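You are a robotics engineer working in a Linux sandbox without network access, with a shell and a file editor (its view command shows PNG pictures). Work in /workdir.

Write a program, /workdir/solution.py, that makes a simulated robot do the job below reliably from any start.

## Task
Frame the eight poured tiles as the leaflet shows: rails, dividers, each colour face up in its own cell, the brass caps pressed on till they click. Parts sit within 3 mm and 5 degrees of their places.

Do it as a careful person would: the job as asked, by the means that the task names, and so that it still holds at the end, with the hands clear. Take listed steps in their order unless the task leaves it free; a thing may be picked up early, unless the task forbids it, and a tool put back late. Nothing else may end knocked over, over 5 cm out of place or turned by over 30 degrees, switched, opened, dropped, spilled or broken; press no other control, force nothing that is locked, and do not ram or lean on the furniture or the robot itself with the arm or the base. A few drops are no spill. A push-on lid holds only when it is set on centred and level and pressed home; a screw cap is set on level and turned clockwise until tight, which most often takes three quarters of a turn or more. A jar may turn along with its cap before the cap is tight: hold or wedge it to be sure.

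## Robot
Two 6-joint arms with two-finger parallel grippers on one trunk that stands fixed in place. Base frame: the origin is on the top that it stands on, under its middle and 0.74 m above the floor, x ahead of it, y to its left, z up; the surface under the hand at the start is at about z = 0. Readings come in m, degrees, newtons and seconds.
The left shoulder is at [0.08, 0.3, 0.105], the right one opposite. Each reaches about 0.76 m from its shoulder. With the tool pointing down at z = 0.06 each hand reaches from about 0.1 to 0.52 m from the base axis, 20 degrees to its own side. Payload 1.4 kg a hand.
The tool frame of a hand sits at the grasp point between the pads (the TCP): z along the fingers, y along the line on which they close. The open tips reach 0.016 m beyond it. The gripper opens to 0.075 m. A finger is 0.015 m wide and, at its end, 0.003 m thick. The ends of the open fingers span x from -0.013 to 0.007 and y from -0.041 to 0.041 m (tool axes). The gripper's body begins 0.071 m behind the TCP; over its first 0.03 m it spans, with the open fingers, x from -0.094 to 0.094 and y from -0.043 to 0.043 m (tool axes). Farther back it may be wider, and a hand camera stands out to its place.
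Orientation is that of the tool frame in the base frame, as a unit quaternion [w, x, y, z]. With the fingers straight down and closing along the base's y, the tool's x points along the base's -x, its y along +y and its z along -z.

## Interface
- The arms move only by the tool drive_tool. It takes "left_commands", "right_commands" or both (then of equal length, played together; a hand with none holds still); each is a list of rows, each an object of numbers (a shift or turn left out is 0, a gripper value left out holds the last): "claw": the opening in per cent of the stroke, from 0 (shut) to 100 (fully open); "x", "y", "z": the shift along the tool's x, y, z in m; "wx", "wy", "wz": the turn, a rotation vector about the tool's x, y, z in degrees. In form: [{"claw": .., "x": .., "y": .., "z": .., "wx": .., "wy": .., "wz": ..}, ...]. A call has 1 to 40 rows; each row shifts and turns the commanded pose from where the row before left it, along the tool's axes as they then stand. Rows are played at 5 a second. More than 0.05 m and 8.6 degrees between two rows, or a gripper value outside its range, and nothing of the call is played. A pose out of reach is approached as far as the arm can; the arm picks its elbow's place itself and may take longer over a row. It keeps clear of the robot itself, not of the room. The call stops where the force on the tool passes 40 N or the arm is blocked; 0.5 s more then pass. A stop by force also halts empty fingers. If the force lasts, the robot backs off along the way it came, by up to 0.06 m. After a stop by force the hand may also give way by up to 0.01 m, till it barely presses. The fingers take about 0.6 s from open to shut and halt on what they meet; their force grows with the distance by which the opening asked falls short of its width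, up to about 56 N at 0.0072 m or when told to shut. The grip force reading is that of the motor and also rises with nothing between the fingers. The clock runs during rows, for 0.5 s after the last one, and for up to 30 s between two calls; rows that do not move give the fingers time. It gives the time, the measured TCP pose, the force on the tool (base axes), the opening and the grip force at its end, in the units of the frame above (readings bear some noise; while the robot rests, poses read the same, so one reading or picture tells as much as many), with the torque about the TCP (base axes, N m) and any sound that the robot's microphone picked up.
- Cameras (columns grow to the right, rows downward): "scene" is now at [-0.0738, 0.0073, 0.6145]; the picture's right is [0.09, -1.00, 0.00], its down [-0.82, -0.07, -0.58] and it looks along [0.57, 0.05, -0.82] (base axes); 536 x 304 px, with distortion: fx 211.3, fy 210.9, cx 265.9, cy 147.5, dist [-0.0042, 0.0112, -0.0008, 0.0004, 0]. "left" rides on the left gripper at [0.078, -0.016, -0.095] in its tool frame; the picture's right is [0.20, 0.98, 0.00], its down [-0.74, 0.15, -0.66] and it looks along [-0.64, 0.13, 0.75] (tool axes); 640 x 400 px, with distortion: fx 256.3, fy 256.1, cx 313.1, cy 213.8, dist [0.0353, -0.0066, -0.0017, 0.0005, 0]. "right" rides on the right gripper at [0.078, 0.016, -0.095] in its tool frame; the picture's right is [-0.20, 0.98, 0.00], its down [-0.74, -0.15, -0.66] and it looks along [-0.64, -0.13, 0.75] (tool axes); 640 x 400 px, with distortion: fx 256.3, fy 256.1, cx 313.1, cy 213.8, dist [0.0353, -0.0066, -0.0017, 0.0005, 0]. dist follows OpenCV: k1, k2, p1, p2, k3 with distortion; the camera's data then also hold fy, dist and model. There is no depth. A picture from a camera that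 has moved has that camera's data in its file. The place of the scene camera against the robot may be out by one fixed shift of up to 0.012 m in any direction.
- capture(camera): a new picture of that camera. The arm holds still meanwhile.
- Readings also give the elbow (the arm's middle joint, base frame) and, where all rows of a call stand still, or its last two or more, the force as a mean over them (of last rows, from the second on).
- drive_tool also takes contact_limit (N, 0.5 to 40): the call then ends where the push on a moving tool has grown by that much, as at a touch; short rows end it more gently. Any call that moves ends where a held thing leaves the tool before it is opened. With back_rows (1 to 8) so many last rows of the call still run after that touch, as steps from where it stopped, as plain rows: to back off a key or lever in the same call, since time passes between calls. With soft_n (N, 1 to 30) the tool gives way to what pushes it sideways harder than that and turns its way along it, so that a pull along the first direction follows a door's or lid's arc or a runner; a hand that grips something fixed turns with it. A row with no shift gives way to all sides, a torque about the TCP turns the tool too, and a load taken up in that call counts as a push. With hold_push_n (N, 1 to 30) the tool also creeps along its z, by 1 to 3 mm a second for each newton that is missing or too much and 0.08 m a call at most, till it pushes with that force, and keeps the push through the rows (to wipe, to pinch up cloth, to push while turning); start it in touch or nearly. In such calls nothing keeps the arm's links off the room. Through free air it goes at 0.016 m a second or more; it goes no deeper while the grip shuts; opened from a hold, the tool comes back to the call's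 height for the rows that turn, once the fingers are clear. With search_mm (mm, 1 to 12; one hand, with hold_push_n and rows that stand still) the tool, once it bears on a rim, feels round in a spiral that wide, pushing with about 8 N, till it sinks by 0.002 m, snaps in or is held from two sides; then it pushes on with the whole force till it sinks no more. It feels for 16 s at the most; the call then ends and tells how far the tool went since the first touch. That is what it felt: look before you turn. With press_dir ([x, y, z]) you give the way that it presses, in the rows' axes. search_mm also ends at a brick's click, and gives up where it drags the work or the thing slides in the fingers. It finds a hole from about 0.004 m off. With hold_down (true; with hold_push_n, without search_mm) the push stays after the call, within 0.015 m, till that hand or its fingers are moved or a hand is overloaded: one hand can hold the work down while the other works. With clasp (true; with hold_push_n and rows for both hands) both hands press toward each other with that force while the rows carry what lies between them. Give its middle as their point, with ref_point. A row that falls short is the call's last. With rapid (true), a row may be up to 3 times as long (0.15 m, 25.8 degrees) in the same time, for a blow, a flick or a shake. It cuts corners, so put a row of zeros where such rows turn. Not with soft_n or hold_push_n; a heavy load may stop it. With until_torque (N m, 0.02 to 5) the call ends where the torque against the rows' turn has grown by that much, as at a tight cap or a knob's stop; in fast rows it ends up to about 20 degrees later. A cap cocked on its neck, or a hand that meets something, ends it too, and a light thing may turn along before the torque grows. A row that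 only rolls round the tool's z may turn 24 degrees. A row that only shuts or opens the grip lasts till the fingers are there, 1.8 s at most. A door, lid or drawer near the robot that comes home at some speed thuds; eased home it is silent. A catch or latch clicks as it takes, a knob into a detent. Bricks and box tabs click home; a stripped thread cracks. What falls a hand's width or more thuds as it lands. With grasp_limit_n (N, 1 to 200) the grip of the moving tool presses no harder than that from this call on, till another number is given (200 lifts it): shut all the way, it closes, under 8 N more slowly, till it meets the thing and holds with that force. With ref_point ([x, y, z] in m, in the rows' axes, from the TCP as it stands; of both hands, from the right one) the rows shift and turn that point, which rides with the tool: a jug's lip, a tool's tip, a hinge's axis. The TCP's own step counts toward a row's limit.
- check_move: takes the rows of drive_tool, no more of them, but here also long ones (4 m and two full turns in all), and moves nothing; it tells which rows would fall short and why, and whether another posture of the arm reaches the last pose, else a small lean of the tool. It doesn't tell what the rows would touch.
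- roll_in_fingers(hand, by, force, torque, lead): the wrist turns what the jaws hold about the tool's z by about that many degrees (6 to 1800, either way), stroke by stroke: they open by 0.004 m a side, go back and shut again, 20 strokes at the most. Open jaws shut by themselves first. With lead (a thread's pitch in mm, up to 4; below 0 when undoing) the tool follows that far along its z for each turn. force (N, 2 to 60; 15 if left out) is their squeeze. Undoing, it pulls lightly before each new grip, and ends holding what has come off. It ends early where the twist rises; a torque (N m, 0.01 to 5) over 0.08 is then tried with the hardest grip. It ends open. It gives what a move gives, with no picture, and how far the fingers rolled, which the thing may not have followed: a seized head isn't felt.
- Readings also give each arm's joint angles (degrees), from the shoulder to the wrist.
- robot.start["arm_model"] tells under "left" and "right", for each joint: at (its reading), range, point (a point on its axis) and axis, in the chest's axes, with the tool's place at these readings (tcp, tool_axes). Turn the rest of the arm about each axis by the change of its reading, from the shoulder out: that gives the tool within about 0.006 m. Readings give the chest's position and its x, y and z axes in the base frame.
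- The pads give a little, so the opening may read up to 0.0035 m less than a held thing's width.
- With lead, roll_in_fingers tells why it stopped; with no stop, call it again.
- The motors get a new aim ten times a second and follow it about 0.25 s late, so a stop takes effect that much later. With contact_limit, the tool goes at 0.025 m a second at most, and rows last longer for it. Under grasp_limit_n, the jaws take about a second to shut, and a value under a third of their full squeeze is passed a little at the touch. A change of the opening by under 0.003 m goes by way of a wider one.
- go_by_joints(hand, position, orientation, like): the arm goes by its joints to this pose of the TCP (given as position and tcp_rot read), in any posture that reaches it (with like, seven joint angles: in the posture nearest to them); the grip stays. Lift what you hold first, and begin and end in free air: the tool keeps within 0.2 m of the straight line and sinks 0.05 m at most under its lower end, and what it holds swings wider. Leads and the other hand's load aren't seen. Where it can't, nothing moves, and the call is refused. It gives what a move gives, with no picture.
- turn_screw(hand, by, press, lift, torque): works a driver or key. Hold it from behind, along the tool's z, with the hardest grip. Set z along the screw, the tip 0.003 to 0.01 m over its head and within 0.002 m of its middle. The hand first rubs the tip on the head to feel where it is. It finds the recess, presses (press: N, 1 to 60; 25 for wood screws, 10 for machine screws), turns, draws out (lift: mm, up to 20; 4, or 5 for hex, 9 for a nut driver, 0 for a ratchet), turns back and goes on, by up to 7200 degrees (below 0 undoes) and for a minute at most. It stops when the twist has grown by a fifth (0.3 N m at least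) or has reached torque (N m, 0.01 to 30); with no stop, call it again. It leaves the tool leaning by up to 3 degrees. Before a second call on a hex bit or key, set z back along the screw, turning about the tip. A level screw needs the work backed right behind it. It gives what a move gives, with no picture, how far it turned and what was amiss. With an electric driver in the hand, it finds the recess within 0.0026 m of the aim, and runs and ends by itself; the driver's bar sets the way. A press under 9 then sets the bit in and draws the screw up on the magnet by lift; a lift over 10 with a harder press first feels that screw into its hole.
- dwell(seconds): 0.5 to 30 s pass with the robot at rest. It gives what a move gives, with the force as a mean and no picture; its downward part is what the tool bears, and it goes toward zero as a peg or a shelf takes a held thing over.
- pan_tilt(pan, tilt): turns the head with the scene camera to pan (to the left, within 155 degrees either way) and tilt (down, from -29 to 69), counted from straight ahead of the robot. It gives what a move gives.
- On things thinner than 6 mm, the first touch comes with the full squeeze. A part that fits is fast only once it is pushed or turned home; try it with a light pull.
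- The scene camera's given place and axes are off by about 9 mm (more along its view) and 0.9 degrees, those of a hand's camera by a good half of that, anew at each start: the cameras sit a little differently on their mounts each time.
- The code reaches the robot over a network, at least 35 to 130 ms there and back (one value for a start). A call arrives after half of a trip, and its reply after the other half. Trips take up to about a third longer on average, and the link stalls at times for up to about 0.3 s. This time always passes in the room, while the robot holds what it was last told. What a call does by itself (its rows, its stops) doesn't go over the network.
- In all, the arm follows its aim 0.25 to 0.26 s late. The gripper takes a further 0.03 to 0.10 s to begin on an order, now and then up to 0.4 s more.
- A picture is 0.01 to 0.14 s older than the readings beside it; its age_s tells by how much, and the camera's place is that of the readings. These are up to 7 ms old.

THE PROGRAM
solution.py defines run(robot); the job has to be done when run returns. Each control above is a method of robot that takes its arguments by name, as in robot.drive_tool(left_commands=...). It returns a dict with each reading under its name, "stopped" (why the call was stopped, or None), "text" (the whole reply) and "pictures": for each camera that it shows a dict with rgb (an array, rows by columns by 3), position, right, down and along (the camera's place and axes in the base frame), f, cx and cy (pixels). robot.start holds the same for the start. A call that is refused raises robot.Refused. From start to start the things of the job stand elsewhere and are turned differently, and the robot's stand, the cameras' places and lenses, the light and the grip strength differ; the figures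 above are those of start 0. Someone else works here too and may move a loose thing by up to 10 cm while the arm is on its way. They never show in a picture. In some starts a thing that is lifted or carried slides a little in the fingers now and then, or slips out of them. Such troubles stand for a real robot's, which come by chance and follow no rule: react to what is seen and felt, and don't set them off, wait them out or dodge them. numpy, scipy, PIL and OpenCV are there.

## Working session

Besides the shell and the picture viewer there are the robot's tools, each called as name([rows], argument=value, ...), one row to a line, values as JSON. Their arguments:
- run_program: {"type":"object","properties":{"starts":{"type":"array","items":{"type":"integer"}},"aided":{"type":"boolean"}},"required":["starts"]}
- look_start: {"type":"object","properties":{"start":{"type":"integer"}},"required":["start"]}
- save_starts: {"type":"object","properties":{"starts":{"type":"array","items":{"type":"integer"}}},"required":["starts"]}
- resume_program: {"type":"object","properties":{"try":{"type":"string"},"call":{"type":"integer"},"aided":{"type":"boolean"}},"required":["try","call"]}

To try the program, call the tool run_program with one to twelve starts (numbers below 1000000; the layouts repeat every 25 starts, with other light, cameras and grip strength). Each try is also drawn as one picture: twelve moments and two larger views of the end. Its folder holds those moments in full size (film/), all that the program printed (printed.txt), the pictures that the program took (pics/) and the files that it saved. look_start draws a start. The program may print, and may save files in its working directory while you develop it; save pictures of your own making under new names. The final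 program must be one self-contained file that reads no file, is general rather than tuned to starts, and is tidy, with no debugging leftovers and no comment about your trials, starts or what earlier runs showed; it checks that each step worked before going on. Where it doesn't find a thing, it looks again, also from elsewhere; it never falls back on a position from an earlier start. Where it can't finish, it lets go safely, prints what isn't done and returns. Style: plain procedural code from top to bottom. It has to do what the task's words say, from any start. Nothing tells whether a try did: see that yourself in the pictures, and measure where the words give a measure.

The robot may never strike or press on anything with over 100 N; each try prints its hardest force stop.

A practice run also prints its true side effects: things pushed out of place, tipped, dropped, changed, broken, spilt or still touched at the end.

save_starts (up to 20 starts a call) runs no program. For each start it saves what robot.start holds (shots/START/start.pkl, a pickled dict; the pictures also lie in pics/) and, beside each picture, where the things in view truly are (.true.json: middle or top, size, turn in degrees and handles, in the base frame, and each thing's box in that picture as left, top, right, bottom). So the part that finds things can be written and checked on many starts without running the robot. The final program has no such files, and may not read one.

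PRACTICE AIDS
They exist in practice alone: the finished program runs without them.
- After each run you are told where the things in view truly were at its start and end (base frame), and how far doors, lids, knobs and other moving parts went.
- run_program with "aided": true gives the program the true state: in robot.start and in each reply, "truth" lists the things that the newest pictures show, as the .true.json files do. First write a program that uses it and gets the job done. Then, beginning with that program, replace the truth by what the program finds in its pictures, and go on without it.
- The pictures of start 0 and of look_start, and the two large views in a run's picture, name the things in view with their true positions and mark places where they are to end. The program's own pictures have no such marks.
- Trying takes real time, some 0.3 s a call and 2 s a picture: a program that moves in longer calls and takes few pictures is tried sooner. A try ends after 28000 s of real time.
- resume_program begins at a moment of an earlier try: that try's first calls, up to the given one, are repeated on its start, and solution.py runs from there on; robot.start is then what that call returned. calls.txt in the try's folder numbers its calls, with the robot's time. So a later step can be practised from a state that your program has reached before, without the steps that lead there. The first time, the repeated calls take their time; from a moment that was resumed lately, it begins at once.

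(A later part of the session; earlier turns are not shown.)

```bash
cd /workdir; cat src/p4_find.py src/p5_move.py
```

```text
# ---------------------------------------------------------------- finding things

KIND_COLOUR = {"nest": "dark", **{colour: colour for colour in TILES}, "long rail": "brown", "short rail": "brown",
               "long divider": "white", "short divider": "white", "cap": "brass"}
# The parts lie within this reach of the nest: (x from, x to, y from, y to).
KIT_AREA = np.array([-0.42, 0.38, -0.53, 0.53])
CELL = 2 * MM
MAP_CORNER, MAP_SIZE = np.array([-0.2, -1.2]), (550, 1200)


def cover(view, mask, bodies):
    """Blanks the outlines of bodies in a mask, but not the face of the board, where things may lie."""
    for solids, frame, _ in bodies:
        for part in solids:
            points = apply(frame, part["edges"][:, :3])
            if (points[:, 2] > 0.012).any() and np.ptp(part["corners"], axis=0)[:2].min() < 0.15:
                pixels = np.round(project(view, points[points[:, 2] > 0.012])).astype(np.int32)
                cv2.fillConvexPoly(mask, cv2.convexHull(pixels), 0)
    return mask


def clear_of_arms(view):
    """The pixels of a scene picture that the arms do not cover."""
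    clear = np.ones(view["image"].shape[:2], np.uint8)
    for hand in HANDS:
        tool, points, _ = chain(world[hand], world[hand]["joints"])
        corners = np.vstack([points[0] * (1, 1, 0), points, tool[:3, 3]])
        for point in apply(inverse(camera_pose(view)), np.linspace(corners[:-1], corners[1:], 12).reshape(-1, 3)):
            radius = 0.045 * view["f"] * np.linalg.norm(point) / max(point[2], 0.05) ** 2
            cv2.circle(clear, project(view, point).astype(int).tolist(), int(radius), 0, -1)
    return clear


def chance_of(view, name):
    """For each pixel, how much it looks like the table or like the top of a thing of this colour."""
    if "chances" not in view:
        image = cv2.GaussianBlur(view["image"], (0, 0), 0.3 if view["camera"] == "scene" else 1.2)
        light, red, yellow = cv2.split(tint(image) - tint(TABLE))
        hue, depth, value = cv2.split(cv2.cvtColor(image, cv2.COLOR_RGB2HSV))
        plain = ramp(np.abs(red), 0.3, 0.15)
        pale = ramp(light, 0.05, 0.12) * ramp(np.abs(red + 0.15), 0.35, 0.25)
        chances = view["chances"] = {
            "table": ramp(np.abs(light + 0.05), 0.2, 0.13) * ramp(np.abs(yellow), 0.3, 0.18) * plain,
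            "bare": np.float32((np.abs(light + 0.06) < 0.15) & (np.abs(yellow - 0.03) < 0.15) & (np.abs(red) < 0.11)),
            "dark": ramp(light, -0.06, -0.18),
            "white": pale * ramp(yellow, -0.08, -0.22),
            "cream": pale * ramp(yellow, -0.36, -0.24) * ramp(yellow, 0.12, 0.02),
            "brown": ramp(light, -0.14, -0.28) * ramp(red, -0.1, 0.02) * ramp(red, 0.7, 0.5) * (
                ramp(light, -0.95, -0.75) * ramp(yellow, 0.45, 0.25) if view["camera"] == "scene"
                else ramp(light, -1.4, -1.2) * ramp(red - yellow, 0.0, 0.2)),
            "brass": ramp(yellow, 0.2, 0.45) * ramp(light, -0.03, -0.12) * ramp(np.abs(hue - 40), 18, 12)}
        for colour in set(TILES) - {"cream"}:
            own = cv2.cvtColor(np.float32([[COLOURS[colour]]]), cv2.COLOR_RGB2HSV)[0, 0]
            chances[colour] = ramp(np.abs((hue - own[0] + 180) % 360 - 180), *((16, 11) if colour in (
                "red", "pink", "gold") else (30, 20))) * ramp(value / own[2], 0.55, 0.7)
            chances[colour] *= ramp(depth, 0.42, 0.52) if colour in ("gold", "red") else ramp(depth, 0.15, 0.27)
    return view["chances"][name]


def from_above(view, image, corner, size, height):
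    """An image of a view laid out on the plane at this height; rows run along x and columns along y."""
    points = np.dstack([corner + np.stack(np.indices(size), -1) * CELL, np.full(size, height)])
    camera = camera_pose(view)
    steep = np.linalg.norm(points - camera[:3, 3], axis=-1) < 3.5 * (camera[2, 3] - height)
    return sample(image, np.where(steep[..., None], project(view, apply(inverse(camera), points)), -1e4))


def templates(kind, yaw):
    """Weights over the top of a thing and over a band around it."""
    length, width = HALF[kind][:2]
    reach = int((np.hypot(length, width) + 0.014) / CELL)
    x, y = np.meshgrid(*[np.arange(-reach, reach + 1) * CELL] * 2, indexing="ij")
    along, across = np.abs(x * np.cos(yaw) + y * np.sin(yaw)), np.abs(y * np.cos(yaw) - x * np.sin(yaw))
    outside = np.hypot(x, y) - length if kind == "cap" else np.maximum(along - length, across - width)
    inside = np.clip(-outside / CELL + 0.3, 0, 1) * (outside > (-0.009 if kind == "nest" else -1))
    band = (outside > (0.006 if kind == "cap" else 0.003)) & (outside < 0.011) | (
        (kind == "nest") & (outside < -0.015) & (outside > -0.025))
    band = band * np.where((along > length) & (across < width) & (length > 2 * width), 4.0, 1.0)
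    return (inside / inside.sum()).astype(np.float32), (band / band.sum()).astype(np.float32)


def spot(view, kind, area):
    """Places in an area where a view shows a thing of this kind that is not yet known, as (score, pose)."""
    corner, size = area[::2], tuple(((area[1::2] - area[::2]) / CELL).astype(int))
    seen = cv2.erode(cover(view, view["clear"].copy(), bodies_in(view)), np.ones((3, 3))).astype(np.float32)
    chance = chance_of(view, KIND_COLOUR[kind])
    foreign = chance + (kind != "nest") * 0.3 * (1 - chance_of(view, "table"))
    layers = np.dstack([1.4 * chance - 0.4, foreign]) * seen[..., None] - np.float32([0.2, 0]) * (1 - seen[..., None])
    layers = from_above(view, layers, corner, size, HALF[kind][2] * (1 if kind == "cap" else 2))
    rows, columns = np.nonzero(cv2.blur(layers[..., 0], (3, 3)) > 0.3)
    if not len(rows):
        return []
    pad = int(HALF[kind][0] / CELL) + 8
    low = np.maximum([rows.min() - pad, columns.min() - pad], 0)
    layers = cv2.split(layers[low[0]:rows.max() + pad, low[1]:columns.max() + pad])
    yaws = np.arange(0, symmetry(kind), 0.004 / HALF[kind][0])
    best, best_yaw = np.full(layers[0].shape, -1.0), np.zeros(layers[0].shape)
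    for yaw in yaws[np.abs(np.sin(yaws)) < 0.4] if kind == "nest" else yaws:
        inside, band = (cv2.filter2D(layer, -1, weights, borderType=cv2.BORDER_CONSTANT)
                        for layer, weights in zip(layers, templates(kind, yaw)))
        best_yaw[inside - band > best], best = yaw, np.maximum(best, inside - band)
    peaks = np.argwhere((best > 0.15) & (best >= cv2.dilate(best, np.ones((9, 9)))))
    return [(best[r, c], flat_pose(*(corner + (low + (r, c)) * CELL), HALF[kind][2], best_yaw[r, c])) for r, c in peaks]


def symmetry(kind):
    """The least turn that leaves a thing looking the same."""
    return 15 * DEG if kind == "cap" else np.pi / 2 if kind in TILES else np.pi


def footprint(thing, corner, grow):
    points = apply(thing["pose"], (HALF[thing["kind"]] + grow) * [(1, 1, 0), (1, -1, 0), (-1, -1, 0), (-1, 1, 0)])
    return np.round((points[:, :2] - corner) / CELL).astype(np.int32)[:, ::-1]


def distance_to(things, points):
    """Distance from points to the nearest of these things, taken as boxes; below 0 inside one."""
    least = np.full(points.shape[:-1], 1.0)
    for thing in things:
        beyond = np.abs((points - thing["pose"][:3, 3]) @ thing["pose"][:3, :3]) - HALF[thing["kind"]]
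        least = np.minimum(least, np.linalg.norm(np.maximum(beyond, 0), axis=-1) + np.minimum(beyond.max(-1), 0))
    return least


def standing(but=None):
    return [thing for thing in world["things"] if thing["state"] in ("loose", "set") and thing is not but]


def spine(kind):
    """Points along the middle of a thing, a half width short of its ends."""
    return np.linspace(-1, 1, 25)[:, None] * X * (HALF[kind][0] - HALF[kind][1])


def kit_area():
    return KIT_AREA + np.repeat(world["nest"]["pose"][:2, 3], 2)


def lost(kind=None):
    return [thing for thing in world["things"] if thing["state"] == "lost" and kind in (None, thing["kind"])]


def resting_pose(kind, frame):
    """The level pose at which a thing would rest here, on the table or on what lies there."""
    points = apply(frame, spine(kind)) * (1, 1, 0)
    tops = [thing["pose"][2, 3] + HALF[thing["kind"]][2] for thing in standing()
            if distance_to([thing], points + Z * thing["pose"][2, 3]).min() < 0]
    return flat_pose(*frame[:2, 3], max(tops + [0]) + HALF[kind][2], yaw_of(frame))


def find_lost(view, area):
    """Looks for the lost parts in a view, the likeliest first; their edges must fit. Tells whether any was found."""
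    count, camera = len(lost()), camera_pose(view)
    found = [(score, frame, kind) for kind in KIND_COLOUR if lost(kind) for score, frame in spot(view, kind, area)]
    for score, frame, kind in sorted(found, key=lambda entry: -entry[0]):
        points = apply(frame, spine(kind))
        free = distance_to(standing()[2:], points).min() > 0.5 * HALF[kind][1]
        ends = project(view, apply(inverse(camera) @ frame, np.outer((-1, 1), X) * (HALF[kind][0] + 3 * MM)))
        whole = ((ends > 0) & (ends < view["clear"].shape[::-1])).all()
        if lost(kind) and free and whole and np.median(room_at(points)) > -0.025 - 2 * HALF[kind][1]:
            level = resting_pose(kind, frame)
            level[:2, 3] += (camera - level)[:2, 3] * (level - frame)[2, 3] / camera[2, 3]
            fitted, samples, share = fit_alone(view, SHAPES[kind], inverse(camera) @ level, bodies_in(view),
                                               np.diag(spread((8, 8, 0.1), (0.1, 0.1, 6)) ** 2), stages_for(view))
            if samples >= 5 and share > 0.5 and share + score > 0.95:
                lay(lost(kind)[0], camera @ fitted, 6, 0.003 / HALF[kind][0] / DEG)
    return len(lost()) < count


def find_board(view):
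    """Finds the nest with the board in it. From then on the nest is the fixed point of the filter."""
    nest, board = world["nest"], world["board"]
    nest["state"] = board["state"] = "lost"
    score, frame = max(spot(view, "nest", np.array([0.0, 0.8, -0.8, 0.8])), key=lambda entry: entry[0], default=(0, 0))
    if score < 0.3:
        return False
    lay(nest, frame @ flat_pose(0, 0, 0, np.pi * (frame[0, 0] < 0)), 20, 3)
    in_nest = pose(Z * (BOARD_TOP - HALF["board"][2] - HALF["nest"][2]))
    tie(board, in_nest, nest, BOARD_PLAY)
    if not study(view):
        return False
    nest["state"] = "set"
    forget(nest["slot"], spread(0.02, 0.01))
    tie(board, in_nest, nest, BOARD_PLAY)
    return True


def wide_patches(mask, width, area):
    """The parts of a mask that are at least so wide and so large, in cells."""
    _, patches, sizes, _ = cv2.connectedComponentsWithStats(
        cv2.morphologyEx(mask.astype(np.uint8), cv2.MORPH_OPEN, np.ones((width, width))))
    return np.uint8((patches > 0) & (sizes[patches, cv2.CC_STAT_AREA] > area))


def map_table(view):
    """Adds the bare table that a view shows to the map; all else may be something tall."""
    bare = from_above(view, chance_of(view, "bare") * view["clear"], MAP_CORNER, MAP_SIZE, 0.0)
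    world["bare"] |= wide_patches(bare > 0.5, 7, 600)
    for thing in standing():
        cv2.fillConvexPoly(world["bare"], footprint(thing, MAP_CORNER, 0.012), 1)
    free = world["bare"].copy()
    for place in (world["left"]["points"][0, :2], world["right"]["points"][0, :2], np.zeros(2)):
        cv2.circle(free, ((place - MAP_CORNER) / CELL).astype(int)[::-1], 90, 1, -1)
    blocked = wide_patches(1 - free, 13, 900)
    world["room"] = CELL * (cv2.distanceTransform(1 - blocked, cv2.DIST_L2, 5)
                            - cv2.distanceTransform(blocked, cv2.DIST_L2, 5))


def room_at(points):
    """Distance on the map to the nearest place that is not known to be free; below 0 inside one."""
    cells = np.clip(((points[..., :2] - MAP_CORNER) / CELL).astype(int), 0, np.array(MAP_SIZE) - 1)
    return world["room"][cells[..., 0], cells[..., 1]]


# ---------------------------------------------------------------- clearance

TALL = 0.2
PEGS = np.array([(x, y, 14) for x in (69, -69) for y in (133, -133)]) * MM
HALF["peg"] = np.array([4, 4, 10]) * MM
# Balls (x, y, z, radius) in the tool's frame; a finger's y counts from its pad outward.
FINGER_BALLS = np.array([(6, 2, 15, 1), (-4, 2, 15, 1), (5, 3, 4, 2), (-4, 3, 4, 2), (-13, 3, 4, 2),
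                         (4, 4, -9, 3), (-9, 4, -9, 3), (-22, 4, -9, 3), (0, 8, -27, 7), (-18, 8, -27, 7),
                         (-36, 8, -27, 7), (-10, 15, -54, 18), (-70, 25, -62, 22)]) * MM
BODY_BALLS = np.array([(-43, 0, -100, 45), (-43, 0, -140, 35), (30, 0, -92, 22), (80, 12, -95, 21),
                       (80, -12, -95, 21)]) * MM


def hand_balls(opening):
    return np.vstack([(FINGER_BALLS + (0, opening / 2, 0, 0)) * (1, side, 1, 1) for side in (-1, 1)] + [BODY_BALLS])


def thing_balls(kind, frame):
    """Small balls that fill a thing's lower rim, in the frame that its pose is given in."""
    half = HALF[kind] - 3 * MM
    points = [(x, y, -half[2]) for x in np.linspace(-half[0], half[0], int(half[0] / 0.008) + 2) for y in (-half[1], half[1])]
    return np.c_[apply(frame, np.array(points)), np.full(len(points), 3 * MM)]


def obstacles(but=None):
    pegs = [{"kind": "peg", "pose": world["board"]["pose"] @ pose(place)} for place in PEGS]
    return standing(but) + pegs


def tall_distance(points):
    """Distance to whatever stands where the table is not bare. The leaflet behind the nest leans back."""
    behind = np.clip(points[..., 0] - world["nest"]["pose"][0, 3] - 0.1, 0, 0.5 * np.abs(points[..., 2]))
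    return np.maximum(room_at(points - behind[..., None] * X), points[..., 2] - TALL)


def foot_of(hand):
    return apply(step(world[hand]["errors"][10:16]), world[hand]["points"][:1])[0] * (1, 1, 0)


def rod_distance(points, start, end):
    span = (end - start)[..., None, :]
    offsets = points - start[..., None, :]
    share = np.clip((offsets * span).sum(-1, keepdims=True) / (span * span).sum(-1, keepdims=True), 0, 1)
    return np.linalg.norm(offsets - share * span, axis=-1)


def clearances(hand, joints, balls, things):
    """For each posture, the least distance to the table, to these things, and to tall things and the robot."""
    tool, links, _ = true_chain(world[hand], joints)
    points, radii = apply(tool, balls[:, :3]), balls[:, 3]
    low, near = points[..., 2] - radii < 0.07, np.ones(points.shape[:-1])
    near[low] = distance_to(things, points[low])
    forearm = np.concatenate([links[..., 2:, :], (links[..., 2:3, :] + 2 * links[..., 3:4, :]) / 3], -2)
    solid_parts = [tall_distance(points), rod_distance(points, links[..., 1, :], links[..., 2, :]) - 0.035]
    solid_parts += [rod_distance(points, foot_of(side), foot_of(side) + Z * 0.11) - 0.04 for side in HANDS]
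    middle = (foot_of("left") + foot_of("right")) / 2 - X * 0.06
    post = middle, middle + Z * 0.6
    around = np.minimum((np.min(solid_parts + [rod_distance(points, *post) - 0.03], 0) - radii).min(-1),
                        np.minimum(tall_distance(forearm), rod_distance(forearm, *post) - 0.03).min(-1) - 0.04)
    return (points[..., 2] - radii).min(-1), (near - radii).min(-1), around


# ---------------------------------------------------------------- moving

PARK = np.radians([-145, 15, 50, 80, 90, 0])
STROKE = 0.075


def order(control, **arguments):
    """Works one of the robot's controls and notes the readings."""
    reply = getattr(world["robot"], control)(**arguments)
    world["clicks"] += "snap" in str(reply.get("heard"))
    if "left_position" in reply:
        world["reply"] = reply
        for hand in HANDS:
            axes = Rotation.from_quat(np.roll(reply[hand + "_tcp_rot"], -1)).as_matrix()
            guess = np.radians(reply[hand + "_joint angles"])[JOINTS]
            world[hand]["joints"] = solve(world[hand], pose(reply[hand + "_position"], axes), guess, chain)[0]
            if reply["stopped"]:
                world[hand]["aim"] = world[hand]["joints"]
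    return reply


def tool_pose(hand):
    return true_chain(world[hand], world[hand]["joints"])[0]


def opening_of(hand):
    return world["reply"][hand + "_opening"]


def held_by(hand):
    return next((thing for thing in world["things"] if thing["state"] == hand), None)


def pose_of(thing):
    return tool_pose(thing["state"]) @ thing["pose"] if thing["state"] in HANDS else thing["pose"]


def rows_along(hand, path, pace):
    """Rows that take the tool along a path of joint angles; at pace 1 they are about as long as allowed."""
    arm = world[hand]
    path = np.vstack([arm["aim"], path])
    dense = np.concatenate(np.linspace(path[:-1], path[1:], 30, axis=1))
    frames = chain(arm, dense)[0]
    lengths = np.linalg.norm((gap(frames[:-1], frames[1:]) / spread(45, 7.7)).reshape(-1, 2, 3), axis=2).max(1)
    counts = np.r_[0, np.cumsum(lengths / pace + 1e-9)]
    marks = np.linspace(0, counts[-1], int(counts[-1]) + 2)
    frames = chain(arm, np.transpose([np.interp(marks, counts, column) for column in dense.T]))[0]
    steps = gap(np.eye(4), inverse(frames[:-1]) @ frames[1:]) / (1, 1, 1, DEG, DEG, DEG)
    return [dict(zip(("x", "y", "z", "wx", "wy", "wz"), row.tolist())) for row in steps]


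def play(hand, rows, **options):
    """Plays rows. Tells whether they ended at a touch; any other stop is a failure."""
    for first in range(0, len(rows), 40):
        reply = order("drive_tool", **{hand + "_commands": rows[first:first + 40]}, **options)
        if reply["stopped"]:
            if not options:
                raise Failed(f"the {hand} arm stopped: {reply['stopped']}")
            return True
    return False


def follow(hand, path, pace, **options):
    """Moves along a path of joint angles. The arm ends a little off at random, so its aim follows only in part."""
    arm = world[hand]
    far = np.abs(path[-1] - arm["aim"]).max() > 10 * DEG
    touched = play(hand, rows_along(hand, path, pace), **options)
    goal = true_chain(arm, path[-1])[0]
    short = any("out of reach" in key for key in world["reply"]) and not is_near(tool_pose(hand), goal, 4, 2)
    arm["awkward"] += [goal] * (short and not touched)
    arm["aim"] = arm["joints"] if touched or far or short else path[-1] + 0.4 * (arm["joints"] - path[-1])
    return touched


def set_claw(hand, opening):
    play(hand, [{"claw": float(np.clip(100 * opening / STROKE, 0, 100))}, {}])


def trace(hand, frames, pace, **options):
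    """Takes the tool through true poses that lie close together."""
    joints, room = solve(world[hand], frames, world[hand]["joints"])
    if room.min() < -0.5 * DEG:
        world[hand]["awkward"].append(frames[-1])
        raise Failed(f"the {hand} arm can't reach that far")
    return follow(hand, joints, pace, **options)


def glide(hand, goal, pace=0.3, **options):
    """Takes the tool straight to a true pose."""
    start = tool_pose(hand)
    return trace(hand, moved(start, gap(start, goal) * np.linspace(0.25, 1, 4)[:, None]), pace, **options)


def outward(hand, places):
    way = (places - foot_of(hand)) * (1, 1, 0)
    return way / np.linalg.norm(way, axis=-1, keepdims=True)


def above(hand, frame, lift):
    """Joint angles for the tool this far over a pose, with the fingers leaning outward if the arm needs that."""
    leans = np.cross(outward(hand, frame[:3, 3]), Z) * np.arange(0, 30, 2)[:, None] * DEG
    joints, room = solve(world[hand], moved(frame, np.c_[np.tile(Z * lift, (len(leans), 1)), leans]))
    if room.max() < 0:
        raise Failed(f"the {hand} arm can't get over that place")
    return joints[np.argmax(np.minimum(room, 2 * DEG))]


def rise(hand, lift, pace=0.4):
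    start = tool_pose(hand)
    follow(hand, [above(hand, start, lift * share) for share in (0.25, 0.5, 1)], pace)


def route(hand, goal):
    """A short path of joint angles to a goal that keeps the arm and its load clear of everything."""
    start, load, things = world[hand]["joints"], held_by(hand), obstacles()
    balls = hand_balls(opening_of(hand))[np.r_[0, 4:13, 13, 17:31]]
    balls = np.vstack([balls, thing_balls(load["kind"], load["pose"])]) if load else balls
    shares = np.linspace(0, 1, 13)[1:, None]
    limits = world[hand]["range"] + (2 * DEG, -2 * DEG)
    limits[2, 0] = PARK[2]

    def margin(joints):
        table, near, around = clearances(hand, joints, balls, things)
        return np.minimum(np.minimum(table - 0.01, near), around)

    ends = margin(np.array([start, goal]))
    far = np.abs(goal - start).max()
    best = (-np.inf, None)
    for count, scatter in ((1, 0), (24, 4), (40, 10), (60, 20), (90, 35), (120, 35), (120, 50)):
        vias = np.linspace(start, goal, 4)[1:3] + scatter * DEG * (
            world["random"].normal(size=(count, 2, 6)) * (0.7, 0.6, 0.6, 0.6, 0.1, 0.7 * min(far, 1))
            - world["random"].random((count, 1, 1)) * (0, 1.5, -0.3, 0, 0, 0))
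        corners = np.concatenate([np.tile(start, (count, 1, 1)), np.clip(vias, *limits.T), np.tile(goal, (count, 1, 1))], 1)
        paths = (corners[:, :-1, None] + shares * np.diff(corners, axis=1)[:, :, None]).reshape(count, -1, 6)
        needed = np.minimum(ends[0] - 2 * MM + 0.03 * np.abs(paths - start).max(-1),
                            ends[1] - 2 * MM + 0.03 * np.abs(paths - goal).max(-1))
        lack = np.minimum(margin(paths) - np.minimum(needed, 0.018), 0).min(1)
        scores = 1000 * lack - np.linalg.norm(np.diff(corners, axis=1) * (1, 2, 1, 0.5, 0.5, 0.3), axis=2).sum(1)
        best = max(best, (scores.max(), corners[scores.argmax(), 1:]), key=lambda entry: entry[0])
        if lack[scores.argmax()] > -0.2 * MM:
            return best[1]
    if lack.max() < -8 * MM:
        raise Failed(f"no clear way for the {hand} arm")
    return best[1]


def is_parked(hand):
    return np.abs(world[hand]["joints"] - PARK).max() < 20 * DEG


def park(hands):
    for hand in hands:
        if not is_parked(hand):
            follow(hand, route(hand, PARK), 1)


def travel(hand, goal):
    """Takes an arm to these joint angles, after the other arm has made room."""
    park([other for other in HANDS if other != hand])
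    for _ in range(3):
        follow(hand, route(hand, goal), 0.7 if held_by(hand) else 1)
        if is_near(tool_pose(hand), true_chain(world[hand], goal)[0], 12, 4):
            return
    raise Failed(f"the {hand} arm did not get to its place")


def look(camera):
    view = make_view(camera, order("capture", camera=camera)["pictures"][camera])
    if camera != "scene":
        world[camera]["joints"] = view["joints"]
    view["matched"] = world["nest"]["state"] != "lost" and study(view)
    return view
```

```bash
cd /workdir; cat src/p6_survey.py src/p7_plan.py
```

```text
# ---------------------------------------------------------------- looking around

def view_over(hand, point, distance, across):
    """Joint angles from which the hand's camera sees a point from about this far, aslant along across; or None."""
    way = outward(hand, point)
    yaws, pitches = (grid.ravel() * DEG for grid in np.meshgrid(np.arange(-90, 91, 15), np.arange(-10, 51, 10)))
    axes = turn(np.cross(way, Z) * pitches[:, None]) @ turn(Z * (np.arctan2(way[1], way[0]) + yaws[:, None])) @ DOWN
    joints, room = solve(world[hand], pose(point - axes @ (0.03, 0, distance), axes))
    least = np.min(clearances(hand, joints, hand_balls(STROKE), obstacles()), 0)
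    slant = np.abs(axes @ (-0.048, 0, distance + 0.095) @ across) / (distance + 0.1)
    scores = 5 * np.minimum(slant, 0.6) - 0.3 * np.abs(yaws) - np.abs(pitches - 0.1)
    scores = np.where((room > 2 * DEG) & (least > 0.025), scores, -np.inf)
    return joints[scores.argmax()] if np.isfinite(scores.max()) else None


def glance(hand, point, distance):
    """Looks at a point of the table. Tells whether the hand could get there."""
    joints = view_over(hand, point, distance, np.zeros(3))
    if joints is not None:
        travel(hand, joints)
        take_stock(look(hand))
    return joints is not None


def shows_table(view, thing):
    """Whether a view shows bare table where a good part of a thing's top should be."""
    half = HALF[thing["kind"]]
    top = np.array([(x, y, 1) for x in np.linspace(-0.8, 0.8, 9) for y in (-0.5, 0, 0.5)]) * half
    pixels = project(view, apply(inverse(camera_pose(view)) @ thing["pose"], top))
    return sample(chance_of(view, "table"), pixels[None]).mean() > 0.2


def take_stock(view):
    """Loose parts that a view shows to be gone are lost; lost ones that it shows are found."""
    if view["matched"]:
        for thing in standing():
            if thing["state"] == "loose" and thing["samples"] > 5 and thing["agreement"] < 0.4 and shows_table(view, thing):
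                thing["state"] = "lost"
        map_table(view)
        if find_lost(view, kit_area()):
            study(view)
            map_table(view)
    return view


def overview():
    """Looks at everything with the scene camera, with both arms out of its way."""
    park(HANDS)
    return take_stock(look("scene"))


def find_camera(hand):
    """Learns where the camera sits against the fingers, from a picture taken at rest."""
    arm, picture = world[hand], order("capture", camera=hand)["pictures"][hand]
    arm["nominal mount"] = arm["mount"] = inverse(chain(arm, arm["joints"])[0]) @ given_pose(picture)
    mount = find_mount(make_view(hand, picture), arm["nominal mount"], opening_of(hand))
    arm["mount"] = arm["mount"] if mount is None else mount
    return mount is not None


def survey():
    """Finds the hands' cameras, the board and the parts, and learns the errors of both arms."""
    for hand in HANDS:
        found = False
        for bearing in (world[hand]["joints"][0] / DEG, -100):
            follow(hand, np.radians([[bearing, 0, 70, 80, 90, 0]]), 1)
            set_claw(hand, STROKE)
            found = found or find_camera(hand)
        follow(hand, [PARK], 1)
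        if not found and not find_camera(hand):
            raise Failed(f"the {hand} camera does not show the fingers")
    for pan in (world["robot"].start["head pan, tilt"][0], 0, 35, -35):
        order("pan_tilt", pan=pan, tilt=58)
        if find_board(look("scene")):
            break
    else:
        raise Failed("the board is not in sight")
    overview()
    middle = world["nest"]["pose"][:3, 3] * (1, 1, 0)
    for hand in HANDS:
        way = outward(hand, middle)
        nearer = way * max(np.linalg.norm(middle - foot_of(hand)) - 0.5, 0)
        for shift, distance in ((0, 0.2), (0.14, 0.13), (-0.14, 0.13)):
            glance(hand, middle - nearer + np.cross(Z, way) * shift, distance)


def search(kind, near):
    """Looks for a lost part of this kind: around a point, then from the head, then all over the table."""
    count, area = len(lost(kind)), kit_area()
    grid = [np.array([x, y, 0]) for y in np.linspace(area[2] + 0.1, area[3] - 0.1, 5) for x in (0.58, 0.38, 0.18)]
    for point in [near, None] + sorted(grid, key=lambda point: np.linalg.norm(point - near)):
        if point is None:
            overview()
        else:
            hands = sorted(HANDS, key=lambda hand: np.linalg.norm(point - foot_of(hand)))
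            any(glance(hand, point * (1, 1, 0), distance) for hand in hands for distance in (0.17, 0.24))
        if len(lost(kind)) < count:
            return


# ---------------------------------------------------------------- planning grasps

def seat(x, y, z, yaw):
    return flat_pose(x * MM, y * MM, z * MM + HALF["board"][2], yaw * DEG)


# The leaflet's steps. A place is a kind of part and its pose on the board; x is away from the robot, y to its left.
CELLS = [(x, y) for x in (32, -32) for y in (96, 32, -32, -96)]
STEPS = [[("long rail", seat(x, 0, 6, 90)) for x in (69, -69)],
         [("short rail", seat(0, y, 6, 0)) for y in (133, -133)],
         [("cap", seat(x, y, 18.5, 0)) for x in (69, -69) for y in (133, -133)],
         [("long divider", seat(0, 0, 5, 90))],
         [("short divider", seat(0, y, 5, 0)) for y in (64, 0, -64)],
         [(colour, seat(x, y, 10, 0)) for colour, (x, y) in zip(TILES[:4], CELLS[:4])],
         [(colour, seat(x, y, 10, 0)) for colour, (x, y) in zip(TILES[4:], CELLS[4:])]]
# How far over its seat a part is free of the others.
ENTRY = {"long rail": 20, "short rail": 14, "cap": 8} | dict.fromkeys(("long divider", "short divider") + TILES, 12)
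# Where the fingers take a part: from its middle toward the hand's camera, the best first, and over its bottom.
HOLDS = {"long rail": (70, 55, 88, 35, 105), "short rail": (15, 28, 0, 40), "long divider": (45, 32, 92, 70, 15),
         "short divider": (-17, -21, 22, 30, -30)} | dict.fromkeys(("cap",) + TILES, (0,))
TIP_HEIGHT = dict.fromkeys(HOLDS, 2.5) | dict.fromkeys(TILES, 13)
FINGER_GAP = 2.5 * MM


def twins(kind):
    """The turns that leave a thing looking the same."""
    return pose(axes=turn(Z * np.arange(0, 2 * np.pi - 0.01, symmetry(kind))[:, None]))


def grasps(kind, rough):
    """Poses of the tool in a thing's frame, and what each costs. A rough grasp may also lean sideways."""
    holds = HOLDS[kind] + ((0, -30, HALF[kind][0] / MM - 14) if rough and len(HOLDS[kind]) > 1 else ())
    rolls = (0, -10, 10, -18, 18, -25, 25) if rough and len(holds) > 1 else (0,)
    rank, pitch, roll = (grid.ravel() for grid in np.meshgrid(range(len(holds)), np.arange(-15, 41, 5), rolls))
    axes = turn(X * roll[:, None] * DEG) @ turn(Y * pitch[:, None] * DEG) @ np.diag([1.0, -1, -1])
    side = HALF[kind][1] + FINGER_GAP + 3 * MM
    tips = apply(pose(axes=axes), np.array([(x * MM, y, 16 * MM) for x in (7, -5) for y in (side, -side)]))
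    height = 2 if rough else TIP_HEIGHT[kind]
    places = np.c_[np.array(holds)[rank] * MM - tips[..., 0].mean(1), -tips[..., 1].mean(1),
                   height * MM - HALF[kind][2] - tips[..., 2].min(1)]
    return pose(places, axes), 0.25 * rank + ((pitch - 12) / 25) ** 2 + (roll / 10) ** 2


def strain(hand, frames, kind, lift, things):
    """What it costs to have the open fingers at these poses; infinite where that can't be."""
    costs = np.full(frames.shape[:-2], np.inf)
    wrists = apply(frames, np.array([[-0.043, 0, -0.131]]))[..., 0, :] - foot_of(hand)
    facing = (frames[..., :2, 0] * wrists[..., :2]).sum(-1) < 0.55 * np.linalg.norm(wrists[..., :2], axis=-1)
    likely = facing & (np.linalg.norm(wrists, axis=-1) < 0.64)
    if likely.any():
        joints, room = solve(world[hand], np.stack([frames[likely], shifted(frames[likely], Z * lift)]))
        _, near, around = clearances(hand, joints[0], hand_balls(2 * (HALF[kind][1] + FINGER_GAP)), things)
        room = room.min(0) / DEG
        costs[likely] = np.where((room > 1.5) & (near > 0.3 * MM) & (around > 2 * MM), 1.5 * ramp(room, 8, 1.5)
                                 + 3 * ramp(near, 4 * MM, 0) ** 2 + 3 * ramp(around, 0.025, 0) ** 2, np.inf)
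    return costs


def ways_to_hold(hand, kind, frames, tools, lift, things):
    """For each pose of a thing and each grasp, the least cost over the thing's twins, and which twin that is."""
    costs = strain(hand, frames[..., None, None, :, :] @ twins(kind) @ tools[:, None], kind, lift, things)
    return costs.min(-1), costs.argmin(-1)


def free_spots(thing):
    """Poses at which a thing could be put down on the way: on the bare table, or on the empty board."""
    kind, area, random = thing["kind"], kit_area(), world["random"]
    places = np.c_[random.uniform(area[::2], area[1::2], (5000, 2)), np.full(5000, HALF[kind][2])]
    spots = pose(places, turn(Z * random.uniform(0, np.pi, (5000, 1))))
    points = apply(spots, spine(kind)[::3])
    width = HALF[kind][1] * (1.4 if kind in TILES else 1) + 0.016
    robot = np.min([np.linalg.norm(points - foot_of(hand), axis=-1) for hand in HANDS] + [
        np.linalg.norm(points, axis=-1) + 0.04], 0) - 0.12
    spots = spots[np.min([distance_to(obstacles(thing), points), room_at(points) - 0.01, robot], 0).min(-1) > width]
    boards = world["board"]["pose"] @ np.array([seat(x, y, HALF[kind][2] / MM, yaw) for x in (-25, 0, 25)
                                                for y in (-50, 0, 50) for yaw in range(0, 180, 30)])
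    points = apply(boards, spine(kind))
    inside = (np.abs(apply(inverse(world["board"]["pose"]), points)[..., :2]) < (0.055, 0.135)).all((1, 2))
    return np.concatenate([spots[:150], boards[inside & (distance_to(obstacles(thing)[2:], points).min(1) > width)]])


def make_plan(thing, place, hands=HANDS):
    """The best way to take a thing straight to its place: hand, grasp, the thing's pose on the board, and cost."""
    kind, others = thing["kind"], obstacles(thing)
    tools, costs = grasps(kind, False)
    plans = []
    for hand in hands:
        picks, first = ways_to_hold(hand, kind, thing["pose"], tools, 0.012, others)
        sets, last = ways_to_hold(hand, kind, world["board"]["pose"] @ place, tools, (ENTRY[kind] + 4) * MM, others)
        best = np.argmin(costs + picks + sets)
        cost = (costs + picks + sets)[best] + 0.3 * is_parked(hand)
        plans.append({"hand": hand, "cost": cost, "grasp": twins(kind)[first[best]] @ tools[best],
                      "place": place @ twins(kind)[last[best]] @ inverse(twins(kind)[first[best]])})
    return min(plans, key=lambda plan: plan["cost"])


def make_relay(thing, place, hands=HANDS):
    """The best way to take a thing to a free spot from which it can go to its place."""
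    kind, others, spots = thing["kind"], obstacles(thing), free_spots(thing)
    tools, costs = grasps(kind, False)
    onward, plans = np.full(len(spots), np.inf), [{"cost": np.inf}]
    for hand in HANDS:
        sets = costs + ways_to_hold(hand, kind, world["board"]["pose"] @ place, tools, (ENTRY[kind] + 4) * MM, others)[0]
        few = np.argsort(sets)[:4]
        onward = np.minimum(onward, (sets[few] + ways_to_hold(hand, kind, spots, tools[few], 0.012, others)[0]).min(1))
    spots, onward = spots[np.argsort(onward)[:60]], np.sort(onward)[:60]
    onward = onward + 2 * np.linalg.norm(spots[:, :3, 3] - thing["pose"][:3, 3], axis=1)
    tools, costs = grasps(kind, True)
    for hand in hands if len(spots) else ():
        picks, first = ways_to_hold(hand, kind, thing["pose"], tools, 0.008, others)
        few = np.argsort(costs + picks)[:6]
        puts, last = ways_to_hold(hand, kind, spots, tools[few], 0.012, others)
        totals = (costs + picks)[few] + puts + onward[:, None]
        where, how = np.unravel_index(totals.argmin(), totals.shape)
        twin = twins(kind)[first[few[how]]]
        plans.append({"hand": hand, "cost": totals.min() + 2, "grasp": twin @ tools[few[how]],
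                      "spot": spots[where] @ twins(kind)[last[where, how]] @ inverse(twin)})
    return min(plans, key=lambda plan: plan["cost"])


def choose_plan(thing, place, hands=HANDS):
    plan = make_plan(thing, place, hands)
    if plan["cost"] > 4:
        plan = min(plan, make_relay(thing, place, hands), key=lambda plan: plan["cost"])
    return plan
```

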